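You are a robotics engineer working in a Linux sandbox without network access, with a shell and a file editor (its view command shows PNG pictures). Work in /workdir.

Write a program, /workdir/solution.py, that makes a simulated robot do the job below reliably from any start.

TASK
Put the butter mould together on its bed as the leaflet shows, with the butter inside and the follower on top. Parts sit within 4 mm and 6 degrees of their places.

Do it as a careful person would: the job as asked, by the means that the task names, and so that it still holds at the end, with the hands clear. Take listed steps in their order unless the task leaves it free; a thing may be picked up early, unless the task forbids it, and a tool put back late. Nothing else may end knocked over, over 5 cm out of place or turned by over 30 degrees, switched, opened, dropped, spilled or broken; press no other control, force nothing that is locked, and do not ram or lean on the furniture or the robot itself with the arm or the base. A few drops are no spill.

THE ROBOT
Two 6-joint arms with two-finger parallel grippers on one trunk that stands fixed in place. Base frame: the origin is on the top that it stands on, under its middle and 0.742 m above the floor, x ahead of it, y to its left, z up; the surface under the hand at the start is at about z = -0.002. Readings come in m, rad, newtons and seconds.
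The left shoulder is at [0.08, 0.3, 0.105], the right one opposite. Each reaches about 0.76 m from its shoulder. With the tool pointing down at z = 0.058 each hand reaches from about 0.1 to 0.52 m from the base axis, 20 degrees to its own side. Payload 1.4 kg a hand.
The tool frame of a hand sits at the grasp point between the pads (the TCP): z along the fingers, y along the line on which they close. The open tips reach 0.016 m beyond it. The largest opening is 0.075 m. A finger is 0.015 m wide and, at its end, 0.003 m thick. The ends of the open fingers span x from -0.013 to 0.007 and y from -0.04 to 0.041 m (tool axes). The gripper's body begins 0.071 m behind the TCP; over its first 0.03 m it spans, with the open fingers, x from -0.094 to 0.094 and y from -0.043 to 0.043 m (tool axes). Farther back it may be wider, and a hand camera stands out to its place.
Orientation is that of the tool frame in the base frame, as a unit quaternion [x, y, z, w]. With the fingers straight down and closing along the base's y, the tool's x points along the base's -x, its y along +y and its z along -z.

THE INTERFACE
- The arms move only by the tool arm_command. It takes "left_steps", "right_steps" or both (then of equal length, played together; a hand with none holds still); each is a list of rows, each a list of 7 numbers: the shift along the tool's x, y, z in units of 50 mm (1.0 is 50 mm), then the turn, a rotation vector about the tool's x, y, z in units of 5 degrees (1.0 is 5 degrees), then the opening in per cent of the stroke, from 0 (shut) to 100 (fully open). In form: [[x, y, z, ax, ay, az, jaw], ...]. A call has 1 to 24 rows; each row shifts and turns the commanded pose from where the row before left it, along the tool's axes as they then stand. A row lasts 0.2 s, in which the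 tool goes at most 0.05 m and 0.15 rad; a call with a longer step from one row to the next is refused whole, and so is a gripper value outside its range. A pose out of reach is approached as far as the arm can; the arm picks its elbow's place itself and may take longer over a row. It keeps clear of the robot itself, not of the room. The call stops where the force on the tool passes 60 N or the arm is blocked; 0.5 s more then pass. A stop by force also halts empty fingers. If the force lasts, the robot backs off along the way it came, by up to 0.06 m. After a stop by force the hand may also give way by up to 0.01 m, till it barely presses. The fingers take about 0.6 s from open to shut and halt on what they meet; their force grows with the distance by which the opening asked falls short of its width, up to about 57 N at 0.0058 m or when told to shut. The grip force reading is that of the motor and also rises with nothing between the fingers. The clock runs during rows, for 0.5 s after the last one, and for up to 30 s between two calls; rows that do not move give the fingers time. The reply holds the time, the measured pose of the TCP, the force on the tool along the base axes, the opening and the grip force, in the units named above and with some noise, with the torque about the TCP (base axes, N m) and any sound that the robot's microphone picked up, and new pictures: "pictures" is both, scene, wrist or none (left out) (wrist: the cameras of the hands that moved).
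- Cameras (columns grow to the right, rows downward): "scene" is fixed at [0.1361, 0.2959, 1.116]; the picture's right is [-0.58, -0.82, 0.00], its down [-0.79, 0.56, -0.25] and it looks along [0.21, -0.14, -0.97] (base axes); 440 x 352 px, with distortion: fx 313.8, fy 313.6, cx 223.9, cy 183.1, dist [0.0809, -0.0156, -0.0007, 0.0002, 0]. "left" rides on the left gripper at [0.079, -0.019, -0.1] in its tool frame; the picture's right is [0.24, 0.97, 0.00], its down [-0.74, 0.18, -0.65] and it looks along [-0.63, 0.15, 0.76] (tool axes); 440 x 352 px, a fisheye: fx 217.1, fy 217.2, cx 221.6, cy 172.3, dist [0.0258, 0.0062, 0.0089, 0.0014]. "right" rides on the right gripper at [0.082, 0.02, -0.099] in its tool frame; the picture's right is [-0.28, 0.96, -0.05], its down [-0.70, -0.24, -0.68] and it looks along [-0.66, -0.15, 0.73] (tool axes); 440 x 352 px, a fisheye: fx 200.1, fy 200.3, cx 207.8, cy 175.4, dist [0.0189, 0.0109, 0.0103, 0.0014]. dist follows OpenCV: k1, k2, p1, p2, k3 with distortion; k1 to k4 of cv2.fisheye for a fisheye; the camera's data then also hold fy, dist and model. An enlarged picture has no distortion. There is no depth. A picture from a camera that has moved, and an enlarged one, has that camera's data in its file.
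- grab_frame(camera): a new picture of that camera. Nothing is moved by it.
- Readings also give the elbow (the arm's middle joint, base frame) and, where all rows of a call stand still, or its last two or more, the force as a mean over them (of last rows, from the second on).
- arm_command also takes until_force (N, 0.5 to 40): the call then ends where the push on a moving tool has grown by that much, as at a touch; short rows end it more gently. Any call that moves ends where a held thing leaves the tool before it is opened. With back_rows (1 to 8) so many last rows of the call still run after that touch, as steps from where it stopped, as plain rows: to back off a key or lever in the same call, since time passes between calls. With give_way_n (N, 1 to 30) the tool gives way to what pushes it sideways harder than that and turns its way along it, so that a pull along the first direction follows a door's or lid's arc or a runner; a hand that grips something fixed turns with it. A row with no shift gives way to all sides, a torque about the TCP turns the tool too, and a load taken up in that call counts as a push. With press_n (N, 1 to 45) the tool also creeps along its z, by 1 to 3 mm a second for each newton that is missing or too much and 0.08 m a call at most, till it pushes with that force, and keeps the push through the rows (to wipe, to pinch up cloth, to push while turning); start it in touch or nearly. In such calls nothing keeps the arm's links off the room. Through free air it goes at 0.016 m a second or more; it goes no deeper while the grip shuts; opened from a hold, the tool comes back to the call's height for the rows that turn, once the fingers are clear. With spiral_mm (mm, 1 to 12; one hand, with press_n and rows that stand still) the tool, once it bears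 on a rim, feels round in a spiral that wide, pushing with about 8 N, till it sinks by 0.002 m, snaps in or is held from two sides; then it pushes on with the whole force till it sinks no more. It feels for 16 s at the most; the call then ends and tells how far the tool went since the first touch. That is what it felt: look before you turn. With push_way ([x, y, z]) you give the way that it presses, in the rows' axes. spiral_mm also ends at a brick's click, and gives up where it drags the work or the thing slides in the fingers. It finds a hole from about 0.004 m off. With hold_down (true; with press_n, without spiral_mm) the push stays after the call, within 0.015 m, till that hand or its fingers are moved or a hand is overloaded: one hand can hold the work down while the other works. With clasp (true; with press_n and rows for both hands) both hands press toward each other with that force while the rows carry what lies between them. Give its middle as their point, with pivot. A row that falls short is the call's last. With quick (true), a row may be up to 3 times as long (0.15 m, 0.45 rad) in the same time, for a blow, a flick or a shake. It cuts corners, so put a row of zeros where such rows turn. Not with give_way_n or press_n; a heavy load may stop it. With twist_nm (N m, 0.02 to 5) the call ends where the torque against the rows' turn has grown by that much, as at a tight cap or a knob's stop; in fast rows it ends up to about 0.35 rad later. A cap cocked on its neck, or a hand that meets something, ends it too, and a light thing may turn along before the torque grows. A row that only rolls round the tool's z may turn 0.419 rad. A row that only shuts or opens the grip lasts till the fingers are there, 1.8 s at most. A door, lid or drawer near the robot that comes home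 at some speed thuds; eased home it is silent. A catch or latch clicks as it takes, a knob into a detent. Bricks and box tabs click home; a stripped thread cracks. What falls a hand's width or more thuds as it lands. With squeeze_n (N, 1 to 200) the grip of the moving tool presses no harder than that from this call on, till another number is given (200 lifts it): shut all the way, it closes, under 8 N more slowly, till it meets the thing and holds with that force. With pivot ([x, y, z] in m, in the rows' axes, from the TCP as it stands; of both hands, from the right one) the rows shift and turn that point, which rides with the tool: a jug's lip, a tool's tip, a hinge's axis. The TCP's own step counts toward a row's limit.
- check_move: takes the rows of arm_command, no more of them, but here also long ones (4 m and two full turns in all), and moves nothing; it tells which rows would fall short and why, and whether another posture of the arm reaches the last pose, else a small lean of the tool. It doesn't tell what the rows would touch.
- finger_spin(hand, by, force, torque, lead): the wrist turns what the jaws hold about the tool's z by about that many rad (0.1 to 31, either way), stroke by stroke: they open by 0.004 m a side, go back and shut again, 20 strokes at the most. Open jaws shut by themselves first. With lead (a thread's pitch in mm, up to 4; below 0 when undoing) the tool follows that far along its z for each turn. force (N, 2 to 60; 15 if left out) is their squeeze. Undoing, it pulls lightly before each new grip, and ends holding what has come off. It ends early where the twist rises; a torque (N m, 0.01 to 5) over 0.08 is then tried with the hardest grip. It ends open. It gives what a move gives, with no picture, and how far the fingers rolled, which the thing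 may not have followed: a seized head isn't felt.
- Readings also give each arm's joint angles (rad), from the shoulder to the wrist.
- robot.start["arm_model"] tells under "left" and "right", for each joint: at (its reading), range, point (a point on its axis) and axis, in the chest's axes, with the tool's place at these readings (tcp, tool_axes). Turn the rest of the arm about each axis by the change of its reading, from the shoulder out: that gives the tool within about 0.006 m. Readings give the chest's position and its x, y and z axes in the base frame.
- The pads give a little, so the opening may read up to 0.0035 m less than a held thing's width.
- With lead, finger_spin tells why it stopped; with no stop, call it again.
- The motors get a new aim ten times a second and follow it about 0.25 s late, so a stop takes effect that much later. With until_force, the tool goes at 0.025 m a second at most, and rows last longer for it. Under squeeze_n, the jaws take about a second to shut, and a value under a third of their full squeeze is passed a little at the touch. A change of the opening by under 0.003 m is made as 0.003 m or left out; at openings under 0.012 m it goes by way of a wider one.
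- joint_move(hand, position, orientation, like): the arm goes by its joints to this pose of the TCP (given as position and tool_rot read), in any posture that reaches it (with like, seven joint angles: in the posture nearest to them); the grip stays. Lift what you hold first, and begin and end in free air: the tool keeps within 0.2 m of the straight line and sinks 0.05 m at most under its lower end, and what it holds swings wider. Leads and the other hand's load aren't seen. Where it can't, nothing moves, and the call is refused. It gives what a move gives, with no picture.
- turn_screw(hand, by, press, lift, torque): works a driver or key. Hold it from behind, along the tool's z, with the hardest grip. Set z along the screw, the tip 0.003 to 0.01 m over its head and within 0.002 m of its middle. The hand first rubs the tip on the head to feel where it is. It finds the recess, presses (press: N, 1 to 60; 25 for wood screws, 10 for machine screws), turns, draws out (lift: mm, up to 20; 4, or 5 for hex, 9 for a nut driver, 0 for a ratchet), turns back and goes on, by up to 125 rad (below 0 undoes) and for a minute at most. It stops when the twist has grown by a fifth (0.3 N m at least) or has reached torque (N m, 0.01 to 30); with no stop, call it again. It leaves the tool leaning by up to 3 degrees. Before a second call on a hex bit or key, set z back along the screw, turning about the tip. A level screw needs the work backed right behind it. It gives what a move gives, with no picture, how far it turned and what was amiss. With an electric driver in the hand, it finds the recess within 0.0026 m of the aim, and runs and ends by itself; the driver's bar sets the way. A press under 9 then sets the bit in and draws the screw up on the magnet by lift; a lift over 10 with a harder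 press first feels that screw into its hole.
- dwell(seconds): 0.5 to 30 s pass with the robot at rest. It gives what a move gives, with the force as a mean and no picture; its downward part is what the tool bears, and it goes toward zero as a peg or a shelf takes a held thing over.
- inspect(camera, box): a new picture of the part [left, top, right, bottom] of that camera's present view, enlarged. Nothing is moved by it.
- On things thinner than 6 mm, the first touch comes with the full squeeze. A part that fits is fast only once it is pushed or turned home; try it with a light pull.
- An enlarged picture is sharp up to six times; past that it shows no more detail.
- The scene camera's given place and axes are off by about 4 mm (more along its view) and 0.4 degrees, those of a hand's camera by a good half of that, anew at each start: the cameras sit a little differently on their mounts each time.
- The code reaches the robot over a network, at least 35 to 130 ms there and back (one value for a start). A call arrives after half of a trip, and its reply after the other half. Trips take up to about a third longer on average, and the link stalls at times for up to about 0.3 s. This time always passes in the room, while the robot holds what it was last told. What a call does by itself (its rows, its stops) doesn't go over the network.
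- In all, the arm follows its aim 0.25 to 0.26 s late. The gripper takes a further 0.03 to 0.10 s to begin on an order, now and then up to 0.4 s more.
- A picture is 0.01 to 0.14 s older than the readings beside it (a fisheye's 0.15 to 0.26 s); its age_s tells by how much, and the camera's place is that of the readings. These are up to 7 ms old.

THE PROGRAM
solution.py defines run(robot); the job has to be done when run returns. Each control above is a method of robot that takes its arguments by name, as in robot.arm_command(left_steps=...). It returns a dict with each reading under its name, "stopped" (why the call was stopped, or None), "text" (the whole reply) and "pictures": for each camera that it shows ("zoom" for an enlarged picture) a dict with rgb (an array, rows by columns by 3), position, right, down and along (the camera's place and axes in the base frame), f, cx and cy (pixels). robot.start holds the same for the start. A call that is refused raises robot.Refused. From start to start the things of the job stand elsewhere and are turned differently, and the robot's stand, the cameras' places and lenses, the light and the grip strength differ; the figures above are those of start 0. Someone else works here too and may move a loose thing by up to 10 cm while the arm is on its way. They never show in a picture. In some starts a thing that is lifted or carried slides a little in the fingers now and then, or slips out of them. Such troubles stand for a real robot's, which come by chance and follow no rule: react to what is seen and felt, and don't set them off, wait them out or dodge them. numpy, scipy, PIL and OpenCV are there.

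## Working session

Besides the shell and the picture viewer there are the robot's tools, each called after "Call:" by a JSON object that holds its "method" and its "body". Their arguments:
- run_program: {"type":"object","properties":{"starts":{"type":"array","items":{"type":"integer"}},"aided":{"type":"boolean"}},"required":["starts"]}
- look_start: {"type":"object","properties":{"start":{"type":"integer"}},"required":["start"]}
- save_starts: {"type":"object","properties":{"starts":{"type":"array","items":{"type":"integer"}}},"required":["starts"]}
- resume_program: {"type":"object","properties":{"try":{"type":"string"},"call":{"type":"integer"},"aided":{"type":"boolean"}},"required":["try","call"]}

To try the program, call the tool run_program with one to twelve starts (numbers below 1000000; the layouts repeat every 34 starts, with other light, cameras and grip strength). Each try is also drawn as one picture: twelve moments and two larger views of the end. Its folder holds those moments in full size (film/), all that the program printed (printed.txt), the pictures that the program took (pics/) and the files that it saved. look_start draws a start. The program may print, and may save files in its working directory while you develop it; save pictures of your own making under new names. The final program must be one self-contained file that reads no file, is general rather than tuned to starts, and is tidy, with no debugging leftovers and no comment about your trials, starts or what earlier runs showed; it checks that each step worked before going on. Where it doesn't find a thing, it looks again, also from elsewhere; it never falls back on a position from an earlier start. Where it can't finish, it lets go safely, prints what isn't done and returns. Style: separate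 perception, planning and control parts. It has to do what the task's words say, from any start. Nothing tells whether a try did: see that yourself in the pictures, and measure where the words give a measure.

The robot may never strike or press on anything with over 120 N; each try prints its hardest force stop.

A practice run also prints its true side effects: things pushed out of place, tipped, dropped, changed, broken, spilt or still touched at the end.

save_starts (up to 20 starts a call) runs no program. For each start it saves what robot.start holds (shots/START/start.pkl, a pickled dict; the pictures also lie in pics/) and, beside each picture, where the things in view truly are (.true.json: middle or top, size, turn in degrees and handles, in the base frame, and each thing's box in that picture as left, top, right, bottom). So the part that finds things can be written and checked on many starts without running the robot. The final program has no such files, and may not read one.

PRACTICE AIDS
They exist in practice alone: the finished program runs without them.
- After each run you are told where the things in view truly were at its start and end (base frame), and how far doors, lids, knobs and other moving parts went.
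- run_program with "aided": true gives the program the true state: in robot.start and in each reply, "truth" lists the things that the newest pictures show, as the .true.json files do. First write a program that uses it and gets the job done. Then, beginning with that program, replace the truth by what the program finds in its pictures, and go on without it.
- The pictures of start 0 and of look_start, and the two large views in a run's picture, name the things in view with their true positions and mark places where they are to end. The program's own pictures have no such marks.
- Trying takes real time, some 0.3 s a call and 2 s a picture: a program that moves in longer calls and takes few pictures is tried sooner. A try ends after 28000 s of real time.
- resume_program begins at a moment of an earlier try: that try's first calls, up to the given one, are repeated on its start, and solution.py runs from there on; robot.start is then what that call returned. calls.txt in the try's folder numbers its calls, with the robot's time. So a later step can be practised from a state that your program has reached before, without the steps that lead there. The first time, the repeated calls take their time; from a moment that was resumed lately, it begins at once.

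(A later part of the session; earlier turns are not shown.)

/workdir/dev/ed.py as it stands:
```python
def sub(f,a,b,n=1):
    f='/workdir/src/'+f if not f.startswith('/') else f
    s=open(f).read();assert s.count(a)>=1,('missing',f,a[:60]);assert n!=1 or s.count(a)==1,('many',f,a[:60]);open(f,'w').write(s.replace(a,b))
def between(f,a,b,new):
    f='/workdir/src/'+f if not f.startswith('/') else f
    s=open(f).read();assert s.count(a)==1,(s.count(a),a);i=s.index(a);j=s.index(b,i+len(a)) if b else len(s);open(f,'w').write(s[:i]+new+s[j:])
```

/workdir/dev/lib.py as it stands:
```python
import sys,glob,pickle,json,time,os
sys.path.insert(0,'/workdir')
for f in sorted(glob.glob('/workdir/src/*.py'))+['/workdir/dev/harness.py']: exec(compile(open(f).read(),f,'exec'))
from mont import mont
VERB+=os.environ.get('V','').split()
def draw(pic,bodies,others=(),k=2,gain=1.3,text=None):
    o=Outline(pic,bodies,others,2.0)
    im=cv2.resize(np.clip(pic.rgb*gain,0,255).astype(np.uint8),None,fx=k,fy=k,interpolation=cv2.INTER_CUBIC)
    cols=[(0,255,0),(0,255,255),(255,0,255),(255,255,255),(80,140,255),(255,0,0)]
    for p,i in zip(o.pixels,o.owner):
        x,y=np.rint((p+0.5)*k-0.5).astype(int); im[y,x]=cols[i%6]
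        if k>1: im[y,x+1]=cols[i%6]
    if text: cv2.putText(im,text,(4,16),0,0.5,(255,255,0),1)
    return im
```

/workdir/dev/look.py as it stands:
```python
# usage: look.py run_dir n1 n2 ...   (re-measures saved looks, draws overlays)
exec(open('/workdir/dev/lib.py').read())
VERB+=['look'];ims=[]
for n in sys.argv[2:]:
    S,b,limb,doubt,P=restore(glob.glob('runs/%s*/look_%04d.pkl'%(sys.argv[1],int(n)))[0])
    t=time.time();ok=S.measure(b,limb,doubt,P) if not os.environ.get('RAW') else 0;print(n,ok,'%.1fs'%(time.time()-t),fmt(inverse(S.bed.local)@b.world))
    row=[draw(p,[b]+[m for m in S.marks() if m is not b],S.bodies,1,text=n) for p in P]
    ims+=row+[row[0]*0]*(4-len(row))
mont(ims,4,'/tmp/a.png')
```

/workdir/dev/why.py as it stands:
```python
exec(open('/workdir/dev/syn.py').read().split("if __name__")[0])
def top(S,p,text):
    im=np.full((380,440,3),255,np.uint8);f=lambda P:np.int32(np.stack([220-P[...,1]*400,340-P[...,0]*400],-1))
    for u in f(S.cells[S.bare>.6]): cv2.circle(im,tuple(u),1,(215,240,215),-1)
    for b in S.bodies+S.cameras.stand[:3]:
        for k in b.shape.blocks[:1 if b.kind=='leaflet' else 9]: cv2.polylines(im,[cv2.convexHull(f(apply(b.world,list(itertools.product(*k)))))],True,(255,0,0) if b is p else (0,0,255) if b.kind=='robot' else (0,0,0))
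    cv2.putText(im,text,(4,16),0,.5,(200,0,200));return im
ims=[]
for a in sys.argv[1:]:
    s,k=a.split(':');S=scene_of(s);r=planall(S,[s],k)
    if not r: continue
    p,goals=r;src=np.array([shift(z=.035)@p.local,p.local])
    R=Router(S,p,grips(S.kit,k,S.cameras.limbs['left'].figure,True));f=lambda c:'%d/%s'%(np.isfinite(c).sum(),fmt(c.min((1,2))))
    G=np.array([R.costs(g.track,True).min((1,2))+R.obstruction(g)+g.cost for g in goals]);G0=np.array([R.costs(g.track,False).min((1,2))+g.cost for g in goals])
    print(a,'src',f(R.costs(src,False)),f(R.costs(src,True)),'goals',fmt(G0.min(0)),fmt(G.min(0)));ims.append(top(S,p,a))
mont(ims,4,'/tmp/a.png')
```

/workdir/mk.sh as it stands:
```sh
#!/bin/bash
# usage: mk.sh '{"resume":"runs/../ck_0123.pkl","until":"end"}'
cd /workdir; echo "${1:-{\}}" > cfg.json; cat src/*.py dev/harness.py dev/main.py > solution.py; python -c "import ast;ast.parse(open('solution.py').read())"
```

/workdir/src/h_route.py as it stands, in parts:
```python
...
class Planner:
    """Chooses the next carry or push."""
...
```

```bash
            debug("survey", scene.missing(), scene.kit.scale)
            if scene.holder and scene.of_kind("leaflet"):
                break
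            pictures = pictures[-2:] + [cameras.mosaic("scene", points)]

    def explore(self):
        """Looks for what is missing, closely, where the table has not been seen well."""
        points, weights = self.scene.blind_spots()
        free = [limb for limb in self.arms if not limb.held]
        for limb in sorted(free, key=lambda limb: norm(points - limb.kin.foot) @ weights):
            posture, quality = self.room(limb).lookout(points, weights, 0.27, other_eye=self.cameras.fixed.local[:3, 3], inertia=0)
            weights = weights * (1 - 0.8 * quality)
            with contextlib.suppress(Trouble):
                self.post(limb, posture)
        around = np.concatenate([points + step for step in 0.04 * np.vstack([np.eye(3), -np.eye(3)[:2]])])
        pictures = [self.cameras.mosaic(name, around) for name in ["scene"] + [limb.hand for limb in free]]
        debug_save("survey", (self.scene, pictures), self.scene.kit)
        self.scene.survey(pictures)
        debug("explored", self.scene.missing())

    def post(self, limb, posture):
        """Takes an empty hand to a posture from which it is to look."""
        if norm(posture - limb.posture) > 0.01:
            self.travel(limb, posture)
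        self.arms[limb].open(WIDEST)

    def watch(self, leg, postures, points):
        """Sends the idle arm out of the way, to where its camera sees the points."""
        idle, stance = self.other(leg.limb), self.other(leg.limb).stance
        taken = Room(self.scene, leg.limb).bulk(postures + [leg.limb.posture], WIDEST)
        self.post(idle, self.room(idle).lookout(points, np.ones(len(points)), 0.33, taken, self.cameras.fixed.local[:3, 3])[0])
        if idle.stance is not stance:
            self.scene.register(self.cameras.whole(idle.hand))

    def locate(self, part, limb, site=None, shifts=4, turns=3):
        doubt = level_doubt(part, (shifts, shifts, shifts / 2), turns)
        if part is limb.held:
            into = carry(inverse(part.local) @ inverse(PAD))
            askew = np.arccos(np.abs(part.local[1, :3]).max()) / DEG * (part.kind not in ("pin", "follower"))
            doubt = into @ spread((shifts, 0.7, shifts), (1 + askew / 2, 2 * turns, 1.5 + askew / 4)) @ into.T
        if not self.scene.locate(part, limb, doubt, site):
            raise Trouble("the %s is not where it was" % part.kind)

    def examine(self, parts):
        """Looks at some parts from the best places that the hands can take; gives those that were not seen."""
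        points = np.concatenate([apply(part.world, part.shape.corners[::5]) for part in parts])
        points = points[points[:, 2] >= np.median(points[:, 2])] + 0.004 * UP
        limbs = sorted(self.arms, key=lambda limb: norm(points.mean(0) - limb.kin.foot))
        for limb in limbs:
            with contextlib.suppress(Trouble):
                self.post(limb, self.room(limb).lookout(points, np.ones(len(points)), 0.24, None, self.cameras.fixed.local[:3, 3], 0)[0])
        return [part for part in parts if not any(self.scene.locate(part, limb, level_doubt(part, shifts, 0.7 * shifts))
                                                  for limb, shifts in zip(limbs, (2.5, 5)))]

    # ---- handling ----

    def fetch(self, leg):
        """Picks a part up; False if it lies so far from where it was thought to that a new plan is needed."""
        part, limb, arm = leg.part, leg.limb, self.arms[leg.limb]
        before = part.local
        self.watch(leg, leg.postures(leg.spot.track) + leg.postures(self.mould.way_out(part)), apply(leg.spot.track[1], dots(part.shape)))
        self.travel(limb, limb.kin.solve(part.local @ leg.grip @ shift(z=-APPROACH)))
        arm.open(max(limb.stance.opening, leg.width + 0.022))
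        self.locate(part, limb)
        if norm(twist_between(before, part.local) * (1, 1, 1, 0.05, 0.05, 0.05 * (part.kind != "pin"))) > 0.012:
            return False
        tool, room = part.local @ leg.grip, Room(self.scene, limb, part)
        openings = np.minimum(leg.width + 2 * np.array([0.011, 0.007, FINGER_GAP]), WIDEST)
        arm.open(max(openings, key=lambda opening: min(room.clearance(limb.kin.solve(tool)[None], opening)[0][0], 0.004)))
        arm.glide(tool @ shift(z=-0.028), 2 * MM)
        self.locate(part, limb, shifts=2, turns=2)
        arm.glide(part.local @ leg.grip, 1.2 * MM)
        if norm(arm.miss()[:3]) > 5 * MM:
            raise Trouble("the fingers do not get round the %s" % part.kind)
        arm.shut(self.squeeze(part))
        if not -11 * MM < limb.stance.opening - leg.width < 3 * MM or limb.stance.opening < 3 * MM:
            raise Trouble("the fingers missed the %s" % part.kind)
        lift = self.mould.way_out(part)
        limb.take(part)
        arm.glide(lift[0] @ inverse(lift[1]) @ limb.tool, 5 * MM)
        self.locate(part, limb)
        return True

    @staticmethod
    def squeeze(part):
        return 5 if part.kind == "butter" else 200

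    def deliver(self, leg):
        """Leads the held part along its track and lets it go there."""
        part, limb, arm, track = leg.part, leg.limb, self.arms[leg.limb], leg.spot.track
        self.watch(leg, leg.postures(track), apply(track[1], dots(part.shape)))
        if self.mould.entered(part)[0] is None:
            self.travel(limb, limb.kin.solve(track[0] @ inverse(part.local)))
        for _ in range(2):
            self.locate(part, limb, track[-1])
            arm.glide(track[0] @ inverse(part.local), 2 * MM)
            arm.glide(track[1] @ inverse(part.local), 1.2 * MM)
            self.locate(part, limb, track[-1], 1.5, 1)
            arm.glide(track[1] @ inverse(part.local), 0.8 * MM)
            arm.rebase()
            through = all(arm.ease(where @ inverse(part.local)) for where in track[2:])
            arm.relax()
            self.scene.locate(part, limb, level_doubt(part, 1.5, 1.5))
            away, angle = self.mould.offset(part, track[-1])
            debug("placed", part.kind, through, away / MM, angle / DEG)
            if norm(away) < (3.5 if through else 2.5) * MM and angle < 6 * DEG:
                return self.release(limb)
            arm.glide(shift(*(track[0] - track[-1])[:3, 3]) @ track[-1] @ inverse(part.local))
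        raise Trouble("the %s does not go in" % part.kind)

    def release(self, limb):
        arm, part = self.arms[limb], limb.held
        limb.let_go()
        arm.open(limb.stance.opening + 2 * FINGER_GAP + 2 * MM)
        arm.glide(limb.tool @ shift(z=-APPROACH))
        seat = self.mould.entered(part)[0]
        if seat is not None and part.kind != "bar":
            part.local = min(seat @ self.scene.kit.symmetries(part.kind), key=lambda where: norm(twist_between(where, part.local)))
        self.locate(part, limb, shifts=3, turns=2)
        debug("released", part.kind, [(self.mould.offset(part, seat)[0] / MM, self.mould.offset(part, seat)[1] / DEG) for seat in [seat] if seat is not None])

    def push(self, leg):
        """Pushes a part along a track with shut fingers."""
        part, limb, arm, track = leg.part, leg.limb, self.arms[leg.limb], leg.spot.track
        run_up = inverse(track[0]) @ part.local
        self.watch(leg, leg.postures(track) + leg.postures(track[:2]), apply(track[-1], dots(part.shape)))
        arm.shut(200)
        self.travel(limb, limb.kin.solve(track[0] @ leg.grip @ shift(z=-APPROACH)))
        self.locate(part, limb)
        if norm(twist_between(track[0] @ run_up, part.local)[:3]) > 6 * MM:
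            return
        arm.glide(track[0] @ leg.grip, 1.5 * MM)
        all(arm.ease(where @ leg.grip) for where in track[2:])
        arm.relax()
        part.local = limb.tool @ inverse(leg.grip) @ blend(np.eye(4), run_up, -0.3)
        arm.glide(limb.tool @ inverse(leg.grip) @ inverse(run_up) @ leg.grip)
        arm.glide(limb.tool @ shift(z=-APPROACH))
        self.locate(part, limb)
        debug("pushed", md(twist_between(track[-1], part.local)))

    def back_off(self, limb):
        """Frees a hand from where a step broke off."""
        arm, part = self.arms[limb], limb.held
        arm.relax()
        if part and not limb.still_holds():
            limb.let_go()
            self.scene.lose(part)
        elif part:
            lift = self.mould.way_out(part)
            if gaps_between(self.room(limb).bodies, apply(limb.tool, limb.cargo)).min() < 0.01 or part.centre[2] < 0.05:
                arm.glide(lift[0] @ inverse(lift[1]) @ limb.tool)
            self.locate(part, limb, shifts=8, turns=10)
        else:
            gap = self.room(limb).clearance(limb.posture[None], limb.stance.opening)[0][0]
            if gap < 0.01:
                arm.open(limb.stance.opening + 2 * FINGER_GAP * (arm.jaw == 0))
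                arm.glide(limb.tool @ shift(z=-APPROACH))


class Job:
    """Looks, plans and moves, one carry at a time, till every part has been seen in its seat."""

    MOST_STEPS, MOST_SETBACKS, MOST_LOOKS = 90, 8, 8

    def __init__(self, robot):
        self.hands = Hands(robot)
        self.scene, self.mould, self.planner = self.hands.scene, self.hands.mould, Planner(self.hands.scene)
        self.part, self.goals = None, []        # what is being handled, and where it is to go
        self.block_place = None                 # where the pin holder belongs, if it had to be moved
        self.looks, self.pushes, self.checked = 4, {}, False

    def run(self):
        try:
            self.hands.survey()
            for _ in range(self.MOST_STEPS) if self.scene.bed else ():
                if not self.attempt():
                    break
        except Trouble as trouble:
            print("Stopped: %s." % trouble)
        finally:
            self.finish()

    def attempt(self):
        """Does one step, or recovers from it; False when there is no more to do."""
        try:
            return self.step()
        except Trouble as trouble:
            debug("TROUBLE", trouble)
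            self.planner.whim += 1
            self.recover()
            if self.planner.whim > self.MOST_SETBACKS:
                raise trouble
            return True

    def recover(self):
        for limb in self.hands.arms:
            with contextlib.suppress(Trouble):
                self.hands.back_off(limb)
        if self.part in self.scene.bodies and not self.part.parent:
            for part in self.hands.examine([self.part]):
                self.scene.lose(part)
        self.looks = 3 * bool(self.scene.lost)

    def step(self):
        if self.part and self.part.parent:
            return self.bring()
        self.part = None
        kind = next((kind for kind in self.mould.undone() if not self.past_mending(kind)), None)
        if self.scene.missing() and (self.looks > 0 or kind and not self.waiting(kind)):
            if self.looks <= -self.MOST_LOOKS:
                return False
            self.looks -= 1
            self.hands.explore()
        elif kind:
            self.checked = False
            self.advance(kind)
        elif self.block_place is not None and self.scene.of_kind("block"):
            goals = [from_above(self.block_place)]
            if self.carry(self.planner.carry(self.scene.of_kind("block")[0], goals, True), goals):
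                self.block_place = None
        elif not self.checked:
            self.checked = True
            self.hands.examine([part for part in self.scene.bodies if part.kind != "butter" and self.mould.entered(part)[0] is not None])
        else:
            return False
        return True

    def waiting(self, kind):
        return [part for part in self.scene.of_kind(kind) if not self.mould.sits(part)]

    def past_mending(self, kind):
        """Tells whether parts are built in by later ones and have already been pushed in vain."""
        order = list(self.scene.kit.seats())
        later = [part for other in order[order.index(kind) + 1:] for part in self.scene.of_kind(other)]
        return any(map(self.mould.sits, later)) and all(self.pushes.get(part, 0) >= 2 for part in self.waiting(kind))

    def advance(self, kind):
        """Does one step toward filling the seats of one kind."""
        mould, planner, parts = self.mould, self.planner, self.waiting(kind)
        for part in parts:
            seat, out = mould.entered(part)
            if seat is not None and self.pushes.get(part, 0) < 2 and (kind != "bar" or out < 37 * self.scene.kit.mm):
                self.part, self.pushes[part] = part, self.pushes.get(part, 0) + 1
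                leg = planner.push_home(part)
                if leg:
                    debug("PUSH", kind, out / MM, leg.limb.hand, leg.cost)
                    return self.hands.push(leg)
        leg = planner.cheapest([planner.carry(part, mould.ways_in(part)) for part in parts])
        cost = leg.cost if leg else np.inf
        for part in parts if cost > planner.DEAR else ():
            shove = planner.shove(part, cost)
            if shove:
                debug("SHOVE", kind, cost, shove.cost, shove.limb.hand, part.world, shove.spot.track[-1])
                self.part = part
                return self.hands.push(shove)
            clearing = planner.clearing(part, mould.ways_in(part), cost)
            if clearing:
                debug("CLEAR", kind, cost, clearing[0].part.kind)
                if clearing[0].part.kind == "block" and self.block_place is None:
                    self.block_place = clearing[0].part.local
                return self.carry(*clearing)
        self.part = parts[0]
        return self.carry(leg, leg and mould.ways_in(leg.part))

    def carry(self, leg, goals):
        if not leg:
            raise Trouble("the hands cannot get at what comes next")
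        debug("LEG", leg.part.kind, leg.limb.hand, leg.cost, leg.grip, leg.part.world, leg.spot.track[-1])
        self.part, self.goals = leg.part, goals
        return self.hands.fetch(leg) and self.bring()

    def bring(self):
        """Takes the held part toward its goals; where that keeps failing, it is set down for a new grip."""
        leg = None if self.planner.whim % 3 == 2 and self.mould.entered(self.part)[0] is None else self.planner.carry(self.part, self.goals)
        leg = leg or self.set_down()
        debug("BRING", leg.cost, leg.grip, leg.spot.track[-1])
        self.pushes.pop(self.part, None)
        self.hands.deliver(leg)
        if self.mould.entered(self.part)[0] is not None:
            self.planner.whim = 0
        return True

    def set_down(self):
        for rest in (self.scene.kit.rests(self.part.kind)[0], None):
            leg = self.planner.carry(self.part, self.planner.free_spots(self.part, rest=rest), True)
            if leg:
                return leg
        raise Trouble("there is no place to set the %s down" % self.part.kind)

    def finish(self):
        """Leaves the hands empty and clear, and tells what is not done."""
        for limb in self.hands.arms if self.scene.bed else ():
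            with contextlib.suppress(Trouble):
                if limb.held:
                    self.hands.deliver(self.set_down())
                self.hands.back_off(limb)
        undone = self.mould.undone() if self.scene.bed else list(self.scene.kit.seats())
        print("Not in place: %s." % ", ".join(undone) if undone else "The mould is put together.")
E
python - <<'E'
exec(open('/workdir/dev/ed.py').read())
sub('a_head.py','import itertools','import contextlib\nimport itertools')
sub('f_scene.py','''        self.held, self.load = part, Kit.MASSES[part.kind]
''','''        self.held, self.load, self.width = part, Kit.MASSES[part.kind], self.stance.opening

    def still_holds(self):
        return self.stance.opening > max(0.35 * self.width, 2.5 * MM)
''')
sub('f_scene.py','''    def take(self, part):''','''    @property
    def cargo(self):
        """Points of the held part in the tool's frame."""
        return apply(self.held.local, dots(self.held.shape)) if self.held else None

    def take(self, part):''')
sub('f_scene.py','self.hand, self.held, self.load, self.stance = hand, None, 0.0, None','self.hand, self.held, self.load, self.width, self.stance = hand, None, 0.0, 0.0, None')
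sub('i_control.py','''    def travel(self''','''    def visit(self, postures):
        """Goes straight from one joint reading to the next."""
        stops = [self.limb.kin.solve(self.limb.stance.read)] + postures
        self.sweep(np.concatenate([np.linspace(a, b, 30) for a, b in zip(stops, stops[1:])]))

    def travel(self''')
sub('g_room.py','keep_off=None, other_eye=None):','keep_off=None, other_eye=None, inertia=0.15):')
sub('g_room.py','worth[0] += 0.15','worth[0] += inertia or -1')
E
cat > dev/main.py <<'E'
def report(job):
    S=job.scene;o=[]
    for p in S.bodies:
        seat,out=job.mould.entered(p)
        if seat is not None: a,g=job.mould.offset(p,seat);o.append('%s %.1f/%.1f'%(p.kind[:3],norm(a)/MM,g/DEG))
    debug('END',S.bed.local,S.kit.scale,*o)
def run(robot):
    global REC
    cfg=json.load(open('/workdir/cfg.json'))
    REC=robot=Rec(robot)
    try:
        if cfg.get('resume'):
            job=restore(glob.glob('/workdir/'+cfg['resume'])[0]);REC.n=int(cfg['resume'][-8:-4])
        else:
            job=Job(robot);job.hands.survey()
        if cfg.get('hook'): exec(open('/workdir/dev/'+cfg['hook']).read(),dict(globals(),job=job,cfg=cfg))
        for _ in range(cfg.get('steps',job.MOST_STEPS)):
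            debug_save('ck',job,job.scene.kit)
            if cfg.get('until')=='survey' and not (job.scene.missing() and job.looks>0): break
            if cfg.get('until','survey')!='survey' and cfg['until'] not in job.mould.undone(): break
            if not job.attempt(): break
    except Exception as e:
        debug('FAIL',traceback.format_exc());print(REC.n,repr(e))
    json.dump(REC.truths,open('truth.json','w'))
    job.finish();report(job)
    debug('TIME','real %.0f wait %.0f sim %.0f'%(time.time()-REC.t0,REC.wait,REC.t))
E
python - <<'E'
exec(open('/workdir/dev/ed.py').read())
H='/workdir/dev/harness.py'
sub(H,'import pickle, time,','import glob, pickle, time,')
sub(H,"s.truth=robot.start.get('truth');","s.truths=[(0,robot.start.get('truth'))];")
sub(H,"s.truth=r['truth']","s.truths.append((s.n,r['truth']))")
Y='/workdir/dev/syn.py'
sub(Y,"+glob.glob(f'shots/{s+204}/pics/*.true.json')","")
sub(Y,"Body('leaflet',leaflet_shape(1),S.bed.local@shift(-.39,.25,-22*K.mm))","leaflet(1,S.bed.local@shift(-.39,.25,-22*K.mm))")
between(Y,'def lev(p)',"if __name__",'''routes={}
def debug(tag,*a):
    if tag=='route': routes[a[1]]=a[-1]
def planall(S,o,stop=None):
    t=time.time();P=Planner(S);M=P.mould
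    for kind in S.kit.seats():
        parts=[p for p in S.of_kind(kind) if not M.sits(p)];extra=0
        while parts and M.free_seats(parts[0]):
            leg=P.cheapest([P.carry(p,M.ways_in(p)) for p in parts]);cost=leg.cost if leg else np.inf;rt=routes[cost] if leg else None
            p=leg.part if leg else parts[0];goals=M.ways_in(p);seats=M.free_seats(p);n=len(goals)//len(seats)
            if stop==kind and cost>P.DEAR: return p,goals
            if cost>P.DEAR and extra<3:
                extra+=1;x=P.shove(p,cost)
                if x: o.append('(%.0f shove %.0f)'%(cost,x.cost));p.local=x.spot.track[-1];continue
                x=P.clearing(p,goals,cost)
                if x: o.append('(%.0f clear %s %.0f)'%(cost,x[0].part.kind,x[0].cost));x[0].part.local=x[0].spot.track[-1];continue
            o.append('%s %s'%(kind[:3],'%.0f:%s%d'%(leg.cost,''.join('LR'[a] for a,g,i in rt),rt[-1][2]%n) if leg else 'NONE'))
            p.local=seats[rt[-1][2]//n if leg else 0];parts.remove(p)
    print(*o,'%.0fs'%(time.time()-t),flush=True)
def scene_of(a):
    if a[0]=='r': return restore(sorted(glob.glob('runs/%s_start%s/ck_*'%tuple(a[1:].split('_'))))[-1]).scene
    if a[0]!='s': return synth(int(a))
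    S=restore(f'sv/{a}.pkl')[0];L=S.of_kind('leaflet')[0];S.bodies.remove(L);S.bodies.append(leaflet(L.shape.mm/MM,L.local));S.cameras.stand=robot_stand();return S
''')
sub(Y,"for l in BASE","BASE.cameras.stand=robot_stand()\nfor l in BASE")
sub('/workdir/dev/why.py',",'rests',len(R.rest_spots()))",")")
E
(python dev/syn.py s104 s107 s132 s121 3 > /tmp/o1 2>&1 &  python dev/syn.py 13 14 17 21 8 > /tmp/o2 2>&1; wait); cat /tmp/o1 /tmp/o2; ./mk.sh '{"until":"survey"}'
```

```text
s104 sid 1:R1 sid 3:RL0 end 0:R0 end 1:L0 bar 1:L0 bar 1:L0 pin 3:L3 pin 5:RR2 (inf shove 7) but 8:RL3 fol 1:L0 8s
s107 sid 1:L0 sid 5:LR0 end 0:R0 end 0:L1 bar 1:R0 bar 3:R5 pin 10:R3 but 2:L3 fol 0:R0 13s
s132 sid 0:R1 sid 3:RL0 end 0:R2 end 0:R0 bar 2:L4 bar 7:LL0 pin 1:R1 but NONE fol 1:L0 5s
s121 sid 1:L0 sid 6:LL0 end 0:L0 end 1:L0 bar 1:L2 bar 6:RL5 pin 4:L3 pin 5:LL3 but 2:R4 fol 0:L0 7s
3 sid 0:L0 sid 4:RL0 end 0:L1 end 0:L1 bar 4:R4 bar 11:R7 pin 2:R3 pin 3:R3 but 1:L3 fol 0:L1 10s
13 sid 1:R2 sid 4:RL0 end 0:L0 end 1:L0 bar 2:L2 bar 3:L3 pin 2:L3 pin 8:L3 but 2:L3 fol 0:L0 13s
14 sid 0:L0 sid 4:RL0 end 0:L0 end 0:L0 bar 3:L5 (28 clear butter 0) bar 3:RL2 pin 2:L3 but 1:L3 fol 0:L0 6s
17 sid 1:R1 sid 3:RL0 end 0:L0 end 0:R0 bar 2:L4 (29 clear butter 0) bar 4:RL2 pin 3:L3 pin 4:LR1 but 1:L3 fol 0:L0 7s
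21 sid 1:L0 sid 4:L1 end 0:L0 end 0:L0 bar 1:L0 bar NONE pin 3:L3 pin 7:RL3 but 2:L4 fol 0:L1 13s
8 sid 0:R2 sid 3:RL1 end 0:L0 end 0:L0 bar 1:L2 bar 5:RL4 pin 2:R3 pin 3:L3 but 1:L3 fol 0:L1 3s
```

```bash
cd /workdir && ./mk.sh && rm -rf runs/00* runs/011*
```

```text
(no output)
```

Call:
{"method": "run_program", "body": {"starts": [340,364,370], "aided": true}}

```text
start 340: the program ran to its end; ended at 1147 s after 1129 calls; force stops 0; side effects: none; picture: runs/017_start340/film.png
truly, at the start (base frame, m): long mould side middle [0.53, 0.126, 0.035], turned -115.0 degrees; short mould end middle [0.498, 0.201, 0.031], turned 65.0 degrees; tie bar middle [0.141, -0.07, 0.009], turned -106.0 degrees; brass pin middle [0.285, 0.277, 0.004], turned 179.0 degrees; long mould side middle [0.575, 0.105, 0.035], turned -115.0 degrees; short mould end middle [0.452, 0.103, 0.031], turned 65.0 degrees; tie bar middle [0.257, 0.051, 0.009], turned 103.0 degrees; brass pin middle [0.113, 0.034, 0.005], turned -179.0 degrees; butter pat middle [0.61, 0.346, 0.028], turned -19.0 degrees; knobbed follower middle [0.464, 0.41, 0.024], turned 131.0 degrees; buttermilk jug middle [0.3, -0.432, 0.103], turned 82.0 degrees; marble slab middle [0.583, 0.341, 0.002], turned -124.0 degrees; board holder middle [0.525, 0.128, 0.007], turned -115.0 degrees; pin holder middle [0.157, 0.131, 0.019], turned -155.0 degrees
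truly, at the end (base frame, m): long mould side middle [0.345, 0.258, 0.044], turned -129.0 degrees; short mould end middle [0.41, 0.279, 0.048], turned -39.0 degrees; tie bar middle [0.322, 0.173, 0.053], turned -129.0 degrees; brass pin middle [0.364, 0.139, 0.039], turned 109.0 degrees; long mould side middle [0.401, 0.212, 0.044], turned 51.0 degrees; short mould end middle [0.337, 0.19, 0.048], turned 141.0 degrees; tie bar middle [0.425, 0.298, 0.053], turned -130.0 degrees; brass pin middle [0.467, 0.262, 0.039], turned 11.0 degrees; knobbed follower middle [0.371, 0.235, 0.091], turned 51.0 degrees; board holder middle [0.523, 0.126, 0.007], turned -115.0 degrees; pin holder middle [0.157, 0.131, 0.019], turned -155.0 degrees; marble slab middle [0.583, 0.341, 0.002], turned -124.0 degrees
The mould is put together.

start 364: the program ran to its end; ended at 189 s after 191 calls; force stops 0; side effects: none; picture: runs/017_start364/film.png
truly, at the start (base frame, m): long mould side middle [0.572, -0.258, 0.035], turned -83.0 degrees; short mould end middle [0.508, -0.214, 0.031], turned 97.0 degrees; tie bar middle [0.184, -0.17, 0.011], turned 97.0 degrees; brass pin middle [0.172, -0.425, 0.006], turned -161.0 degrees; long mould side middle [0.618, -0.252, 0.035], turned -83.0 degrees; short mould end middle [0.521, -0.316, 0.031], turned 97.0 degrees; tie bar middle [0.527, -0.521, 0.011], turned 142.0 degrees; brass pin middle [0.379, -0.421, 0.006], turned 30.0 degrees; butter pat middle [0.381, 0.151, 0.021], turned 60.0 degrees; knobbed follower middle [0.151, -0.056, 0.024], turned -119.0 degrees; pin holder middle [0.293, -0.434, 0.015], turned -79.0 degrees; butter mould leaflet middle [0.589, 0.181, 0.136], turned -87.0 degrees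; marble slab middle [0.365, 0.01, 0.004], turned -96.0 degrees
truly, at the end (base frame, m): long mould side middle [0.303, -0.22, 0.044], turned -80.0 degrees; short mould end middle [0.523, -0.213, 0.032], turned 97.0 degrees; tie bar middle [0.184, -0.17, 0.011], turned 97.0 degrees; brass pin middle [0.172, -0.425, 0.006], turned -161.0 degrees; long mould side middle [0.633, -0.251, 0.036], turned -83.0 degrees; short mould end middle [0.53, -0.315, 0.031], turned 97.0 degrees; tie bar middle [0.527, -0.521, 0.011], turned 142.0 degrees; brass pin middle [0.379, -0.421, 0.006], turned 30.0 degrees; butter pat middle [0.381, 0.151, 0.021], turned 60.0 degrees; knobbed follower middle [0.151, -0.056, 0.024], turned -119.0 degrees; marble slab middle [0.365, 0.01, 0.004], turned -96.0 degrees; board holder middle [0.575, -0.258, 0.008], turned -83.0 degrees; pin holder middle [0.293, -0.434, 0.015], turned -79.0 degrees; butter mould leaflet middle [0.589, 0.181, 0.136], turned -87.0 degrees
189 Trouble('the hands cannot get at what comes next')
Not in place: side, end, bar, pin, butter, follower.

start 370: the program ran to its end; ended at 1185 s after 1242 calls; force stops 0; side effects: none; picture: runs/017_start370/film.png
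truly, at the start (base frame, m): long mould side middle [0.292, -0.208, 0.038], turned 171.0 degrees; short mould end middle [0.36, -0.152, 0.033], turned -9.0 degrees; tie bar middle [0.223, 0.159, 0.01], turned -51.0 degrees; brass pin middle [0.453, 0.194, 0.005], turned -32.0 degrees; long mould side middle [0.284, -0.26, 0.038], turned 171.0 degrees; short mould end middle [0.245, -0.134, 0.033], turned -9.0 degrees; tie bar middle [0.064, -0.107, 0.01], turned 178.0 degrees; brass pin middle [0.45, 0.115, 0.005], turned -78.0 degrees; butter pat middle [0.629, -0.17, 0.028], turned 78.0 degrees; knobbed follower middle [0.504, 0.053, 0.026], turned 90.0 degrees; board holder middle [0.293, -0.202, 0.007], turned 171.0 degrees; marble slab middle [0.557, -0.116, 0.002], turned 126.0 degrees; butter mould leaflet middle [0.644, -0.364, 0.133], turned 161.0 degrees; pin holder middle [0.118, 0.025, 0.045], turned -39.0 degrees
truly, at the end (base frame, m): long mould side middle [0.325, 0.02, 0.047], turned 172.0 degrees; short mould end middle [0.259, -0.01, 0.051], turned 82.0 degrees; tie bar middle [0.234, -0.005, 0.057], turned 172.0 degrees; brass pin middle [0.226, -0.063, 0.042], turned 19.0 degrees; long mould side middle [0.314, -0.057, 0.047], turned -8.0 degrees; short mould end middle [0.381, -0.028, 0.051], turned 82.0 degrees; tie bar middle [0.406, -0.03, 0.057], turned 172.0 degrees; brass pin middle [0.397, -0.089, 0.042], turned 115.0 degrees; knobbed follower middle [0.32, -0.019, 0.097], turned -8.0 degrees; board holder middle [0.293, -0.202, 0.007], turned 171.0 degrees; pin holder middle [0.118, 0.026, 0.045], turned 141.0 degrees; marble slab middle [0.557, -0.116, 0.002], turned 126.0 degrees
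Not in place: butter.
```

```bash
cd /workdir && cat > lg.sh <<'E'
#!/bin/bash
# lg.sh run_start : key events
for r in "$@"; do echo "== $r"; grep -E "^[0-9]+ [0-9]+ (survey|explored|TROUBLE|LOST|STOPPED|SOUND|SHOVE|CLEAR|PUSH|FAIL|END|TIME${X:+|$X})" runs/${r%_*}_start${r#*_}/log.txt | cut -c1-${W:-170}; done
E
chmod +x lg.sh; ./lg.sh 017_340 017_370; tail -n 62 runs/017_start364/log.txt | grep -v -E "travel|lookout|marks" | cut -c1-200 | head -30; grep -n -E "LEG|released" runs/017_start364/log.txt
```

```text
== 017_340
43 76 survey [] 0.99
458 601 PUSH bar 31.63 left 0.60
601 779 PUSH bar 28.12 left 0.55
742 967 TROUBLE the fingers do not get round the pin
769 997 TROUBLE the fingers do not get round the pin
797 1029 TROUBLE the fingers do not get round the pin
827 1064 TROUBLE the fingers do not get round the pin
857 1100 TROUBLE the fingers do not get round the pin
889 1140 TROUBLE the fingers do not get round the pin
1129 1436 END <375.9 236.5 18.0 -0.0 -0.0 -129.4> 0.99 sid 0.5/0.0 sid 0.7/0.4 end 1.8/1.3 end 0.3/0.8 but 0.9/2.6 fol 1.4/0.4 bar 1.4/0.7 bar 1.5/0.8 pin 1.5/0.8 pin 2.0
1129 1436 TIME real 1436 wait 1269 sim 1147
== 017_370
43 80 survey [] 1.06
437 615 PUSH bar 32.56 left 0.55
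698 966 TROUBLE the pin does not go in
797 1089 SHOVE butter inf 13.22 right <630.2 -168.2 -0.1 1.0 6.7 -102.4> <646.8 -177.3 -0.1 3.7 6.8 -141.7>
804 1099 SHOVE butter inf 14.06 right <624.5 -167.6 1.8 0.3 7.3 -101.8> <641.3 -176.3 1.8 3.1 7.7 -141.1>
832 1129 SHOVE butter inf 3.21 right <646.7 -176.2 0.3 -3.9 3.4 -140.5> <651.0 -182.6 0.3 -3.6 4.2 -158.0>
839 1140 SHOVE butter inf 4.32 right <657.4 -179.9 -3.2 0.5 -0.3 -128.5> <666.6 -194.9 -3.2 0.4 -0.6 -167.8>
868 1175 SHOVE butter 10.62 3.34 right <675.3 -203.2 -4.4 -3.2 2.4 -158.3> <688.9 -199.7 -4.4 -3.1 3.1 -174.8>
892 1202 SHOVE butter inf 3.89 right <695.2 -200.4 -5.6 -0.1 0.1 -159.3> <708.7 -197.4 -5.6 -0.1 0.1 -175.8>
1099 1462 TROUBLE the hands cannot get at what comes next
1112 1478 LOST butter <312.9 -15.4 19.1 0.1 0.4 171.9>
1144 1505 explored [butter]
1170 1524 explored [butter]
1201 1550 explored [butter]
1242 1605 END <313.2 -18.3 18.6 0.0 0.0 171.8> 1.06 sid 0.7/0.3 sid 0.8/0.2 end 0.3/0.4 end 1.3/1.0 fol 1.2/0.3 bar 1.2/0.6 bar 1.5/0.4 pin 0.5/1.1 pin 1.5/0.5
1242 1605 TIME real 1605 wait 1402 sim 1185
146 214 look side  4 0.55 1322 0.88 0.91 all 0.46 body [-0.16 -0.34 0.47 0.15 0.04 0.10] hand [0.88 0.06 0.30 -0.06 0.06 0.04]
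146 215 TROUBLE the hands cannot get at what comes next
154 223 look side  4 0.49 1236 0.81 0.90 all 0.37 body [0.23 -0.71 -0.21 0.46 -0.08 -0.10] hand [-0.45 -0.64 -2.13 -0.09 -0.24 0.09]
154 223 TROUBLE the hands cannot get at what comes next
161 230 look side  4 0.56 1258 0.83 0.92 all 0.46 body [0.10 0.37 0.70 -0.48 -0.08 -0.05] hand [-1.32 0.68 -0.36 -0.01 -0.16 0.04]
161 230 TROUBLE the hands cannot get at what comes next
168 237 look side  4 0.48 1236 0.86 0.90 all 0.41 body [-0.42 0.32 -0.00 0.38 0.11 0.14] hand [0.79 1.18 0.83 0.06 -0.05 -0.16]
168 238 TROUBLE the hands cannot get at what comes next
175 245 look side  4 0.49 1199 0.90 0.83 all 0.39 body [-0.02 -0.19 0.12 -0.17 -0.04 0.00] hand [-1.22 0.89 -0.94 -0.22 -0.03 0.14]
175 245 TROUBLE the hands cannot get at what comes next
182 252 look side  4 0.47 1211 0.85 0.89 all 0.40 body [-0.09 -0.42 -0.26 -0.17 0.04 -0.12] hand [0.45 -1.11 0.24 0.08 0.02 -0.00]
182 252 TROUBLE the hands cannot get at what comes next
189 260 look side  4 0.49 1244 0.82 0.90 all 0.40 body [0.18 0.31 0.14 0.23 -0.06 0.06] hand [1.62 0.73 0.75 -0.06 0.19 -0.22]
189 260 FAIL Traceback (most recent call last):
  File "solution.py", line 2542, in run
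    if not job.attempt(): break
           ~~~~~~~~~~~^^
  File "solution.py", line 2357, in attempt
    raise trouble
  File "solution.py", line 2351, in attempt
    return self.step()
           ~~~~~~~~~^^
  File "solution.py", line 2381, in step
    self.advance(kind)
    ~~~~~~~~~~~~^^^^^^
  File "solution.py", line 2428, in advance
    return self.carry(leg, leg and mould.ways_in(leg.part))
           ~~~~~~~~~~^^^^^^^^^^^^^^^^^^^^^^^^^^^^^^^^^^^^^^
  File "solution.py", line 2432, in carry
    raise Trouble("the hands cannot get at what comes next")
12:43 76 LEG side right 3.50 <1.0 -5.0 65.6 -161.0 -0.0 -0.0> <578.2 -258.4 1.0 0.1 0.1 -82.8> <307.3 -220.5 9.6 0.0 0.0 -79.9>
51:116 180 released side [[[-0.49 0.15 0.04] 0.56]]
```

View /workdir/runs/017_start370/film.png

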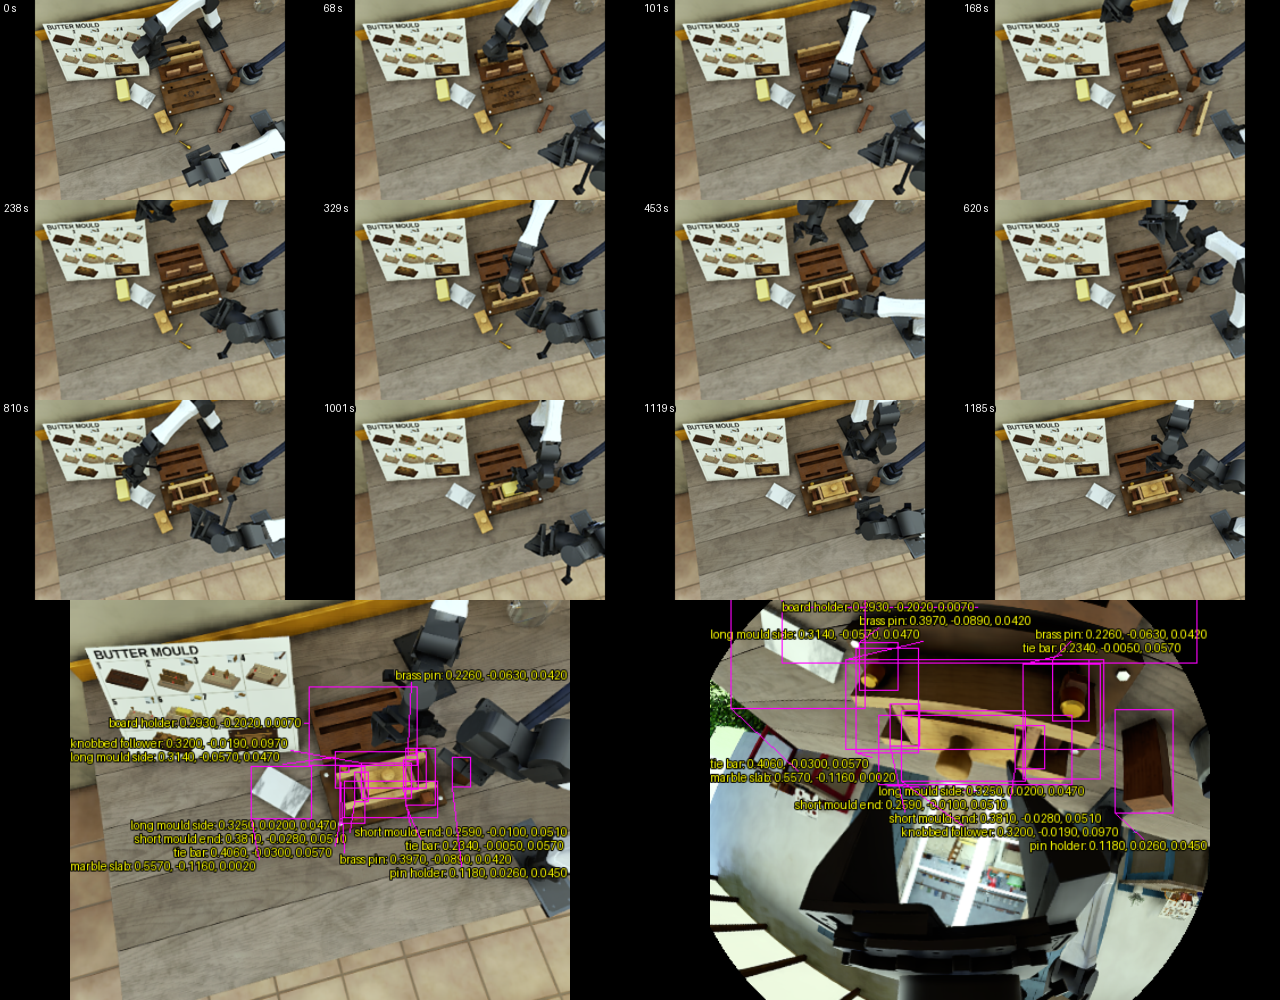

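```bash
cd /workdir && sed -n 12,32p runs/017_start364/log.txt | grep -v -E "travel|lookout|marks|route" | cut -c1-200; echo; awk '$1>=705 && $1<=925' runs/017_start340/log.txt | grep -B2 -E "TROUBLE|LEG" | grep -v -E "travel|lookout|marks|route|--|look" | cut -c1-200;  echo; awk '$1>=640 && $1<=700' runs/017_start370/log.txt | grep -E "placed|look |BRING" | cut -c1-200
```

```text
43 76 LEG side right 3.50 <1.0 -5.0 65.6 -161.0 -0.0 -0.0> <578.2 -258.4 1.0 0.1 0.1 -82.8> <307.3 -220.5 9.6 0.0 0.0 -79.9>
50 102 look side  4 0.59 1053 0.94 0.93 all 0.63 body [0.60 0.47 0.18 0.44 -0.09 -0.15] hand [-12.18 -13.80 -2.65 -0.60 -0.39 -0.27]
53 105 glide [-0.01 1.04 1.03 0.06 -0.13 -0.06] [-0.41 0.94 2.23 -0.17 -0.55 -0.04] [0.80 -0.40 0.70]
57 108 look side  4 0.57 979 0.88 0.91 all 0.62 body [0.04 -0.05 0.12 -0.08 -0.02 0.02] hand [0.31 -0.22 1.00 -0.00 0.00 0.15]
59 110 glide [-0.07 0.69 0.91 0.14 0.11 0.08] [-0.67 -0.01 -5.49 -0.14 0.84 0.04] [-0.30 -0.60 -0.80]
61 114 shut 14.10 52.20
63 117 glide [0.10 -0.01 2.99 -0.06 -0.27 -0.04] [-2.20 -0.61 5.49 -0.09 0.24 -0.03] [-1.10 0.00 -1.70]
67 121 look side held 4 0.35 967 0.79 0.78 all 0.28 body [-0.20 14.79 7.19 18.61 -0.22 0.02] hand [0.90 2.55 4.45 -0.61 -0.02 0.16]
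67 121 BRING 0.00 <3.3 -4.6 63.9 179.3 -0.3 0.4> <307.3 -220.5 9.6 0.0 0.0 -79.9>
72 129 look side held 4 0.66 896 0.93 0.78 all 0.53 body [0.38 -5.43 -4.26 -1.21 0.36 -0.09] hand [2.38 -0.31 2.50 0.62 -0.01 0.07]
74 132 glide [0.25 -0.22 -1.09 -0.18 -0.22 0.25] [1.45 -0.42 3.61 -0.03 -0.28 -0.22] [0.10 0.20 0.20]

722 943 released pin []
722 944 LEG pin left 2.01 <8.3 -0.0 5.7 -163.1 0.0 76.1> <238.7 -5.3 6.3 -2.7 -82.3 -3.0> <470.4 263.7 86.7 1.8 -0.7 140.6>
742 967 glide [2.98 0.08 -5.09 0.29 -0.57 0.22] [6.00 1.91 -8.00 -1.02 0.93 1.50] [-8.80 4.30 9.30]
742 967 TROUBLE the fingers do not get round the pin
752 979 LEG pin left 2.24 <8.3 -0.0 5.7 -163.1 0.0 76.1> <239.0 -4.7 5.6 -2.4 -83.2 -2.7> <470.4 263.7 86.7 1.8 -0.7 140.6>
769 997 glide [3.59 0.19 -5.43 0.37 -0.80 0.18] [6.00 2.86 -8.00 -0.83 0.56 1.50] [-8.60 3.10 10.90]
769 997 TROUBLE the fingers do not get round the pin
779 1010 LEG pin left 3.33 <8.3 -0.0 5.7 -163.1 0.0 76.1> <239.1 -4.6 5.1 -2.5 -82.5 -2.9> <470.4 263.7 86.7 1.8 -0.7 140.6>
797 1029 glide [3.75 -0.46 -5.42 -0.11 0.20 0.28] [6.00 -2.68 -8.00 -1.19 1.10 1.41] [-11.40 5.60 12.60]
797 1029 TROUBLE the fingers do not get round the pin
808 1043 LEG pin left 4.04 <8.3 -0.0 5.7 -163.1 0.0 76.1> <238.8 -4.7 5.6 -2.3 -82.9 -2.6> <470.4 263.7 86.7 1.8 -0.7 140.6>
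827 1064 glide [1.72 1.03 -5.20 0.05 -0.28 0.37] [6.00 6.00 -8.00 0.27 0.87 1.50] [-8.50 2.20 9.60]
827 1064 TROUBLE the fingers do not get round the pin
838 1079 LEG pin left 4.30 <8.3 -0.0 5.7 -163.1 0.0 76.1> <238.8 -4.7 5.6 -2.3 -82.9 -2.7> <470.4 263.7 86.7 1.8 -0.7 140.6>
857 1100 glide [3.43 -0.93 -5.47 -0.70 -0.13 0.08] [6.00 -6.00 -8.00 -1.50 0.87 1.50] [-10.90 6.60 12.40]
857 1100 TROUBLE the fingers do not get round the pin
869 1117 LEG pin left 4.06 <8.3 -0.0 5.7 -163.1 0.0 76.1> <239.1 -5.5 2.7 -2.2 -83.0 -2.5> <470.4 263.7 86.7 1.8 -0.7 140.6>
889 1140 glide [2.64 -0.57 -5.71 -0.09 0.26 0.02] [6.00 -2.42 -8.00 -1.50 1.28 1.50] [-11.50 4.60 12.60]
889 1140 TROUBLE the fingers do not get round the pin
901 1158 LEG pin left 3.55 <9.2 -0.0 4.1 -155.9 0.0 90.0> <239.4 -5.4 2.9 -2.2 -83.0 -2.4> <470.4 263.7 86.7 1.8 -0.1 110.6>

640 892 look pin  3 0.50 349 0.85 1.00 all 0.51 body [-2.81 0.59 -2.11 -0.10 -0.88 0.07] hand [1.01 -0.63 0.03 0.02 -0.01 0.16]
644 896 look pin  2 0.45 362 0.73 1.00 all 0.47 body [0.33 0.11 -0.19 0.09 -0.01 -0.10] hand [0.53 -0.03 0.19 -0.01 0.03 0.03]
652 905 look pin held 2 0.52 235 0.79 0.93 all 0.51 body [1.74 -0.27 0.74 0.26 0.28 0.04] hand [0.49 0.07 0.49 -0.07 -0.02 0.02]
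652 906 BRING 3.94 <7.6 -0.3 1.6 -0.3 -100.4 0.1> <266.8 140.0 5.8 0.0 -82.5 0.0>
658 918 look pin held 3 0.48 273 0.86 0.92 all 0.49 body [-1.17 0.24 -1.34 -0.14 -0.16 -0.00] hand [0.06 0.69 1.00 -0.17 0.11 -0.24]
664 925 look pin held 3 0.51 292 0.81 0.92 all 0.49 body [1.05 -0.26 1.27 0.07 0.24 0.01] hand [-0.17 0.05 0.23 -0.06 0.01 -0.09]
675 938 look pin held 3 0.55 293 0.71 0.92 all 0.51 body [1.48 -0.25 1.84 -0.01 0.53 0.02] hand [0.39 -0.80 0.17 0.01 -0.01 0.12]
675 938 placed pin True [1.78 0.48 3.41] 0.58
679 943 look pin held 3 0.50 282 0.86 0.92 all 0.49 body [-2.30 0.48 -2.92 -0.18 -0.85 0.01] hand [0.38 -0.49 -0.14 0.02 -0.02 0.15]
685 950 look pin held 3 0.51 291 0.79 0.92 all 0.49 body [0.99 -0.25 1.21 0.03 0.21 0.01] hand [-0.01 0.16 0.05 -0.04 -0.00 -0.08]
697 964 look pin held 3 0.55 284 0.71 0.92 all 0.51 body [1.26 -0.24 1.66 0.04 0.69 0.02] hand [0.31 -0.24 0.15 -0.04 0.00 0.05]
697 964 placed pin True [3.01 -1.42 1.16] 0.69
```

```bash
cd /workdir && export OMP_NUM_THREADS=1 OPENBLAS_NUM_THREADS=1 && sed -i "s#glob.glob('runs/%s\*/look_%04d.pkl'%(sys.argv\[1\],int(n)))\[0\]#min(glob.glob('runs/%s_start%s/look_*'%tuple(RUN.split('_'))),key=lambda f:abs(int(f[-8:-4])-int(n)))#; s#^for n in sys.argv\[2:\]:#for n in sys.argv[1:]:\n    if '_' in n: RUN=n;continue#; s#^VERB+=\['look'\];#VERB+=os.environ.get('V','').split();#" dev/look.py && python dev/look.py 017_364 61 73 017_340 736
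```

```text
61 True 0.8s <85.6 225.3 -15.8 0.4 -0.0 -3.0>
73 True 0.9s <7.6 -32.3 15.4 12.0 -1.5 0.1>
736 True 0.2s <274.4 48.5 -16.9 86.3 -43.7 100.5>
```

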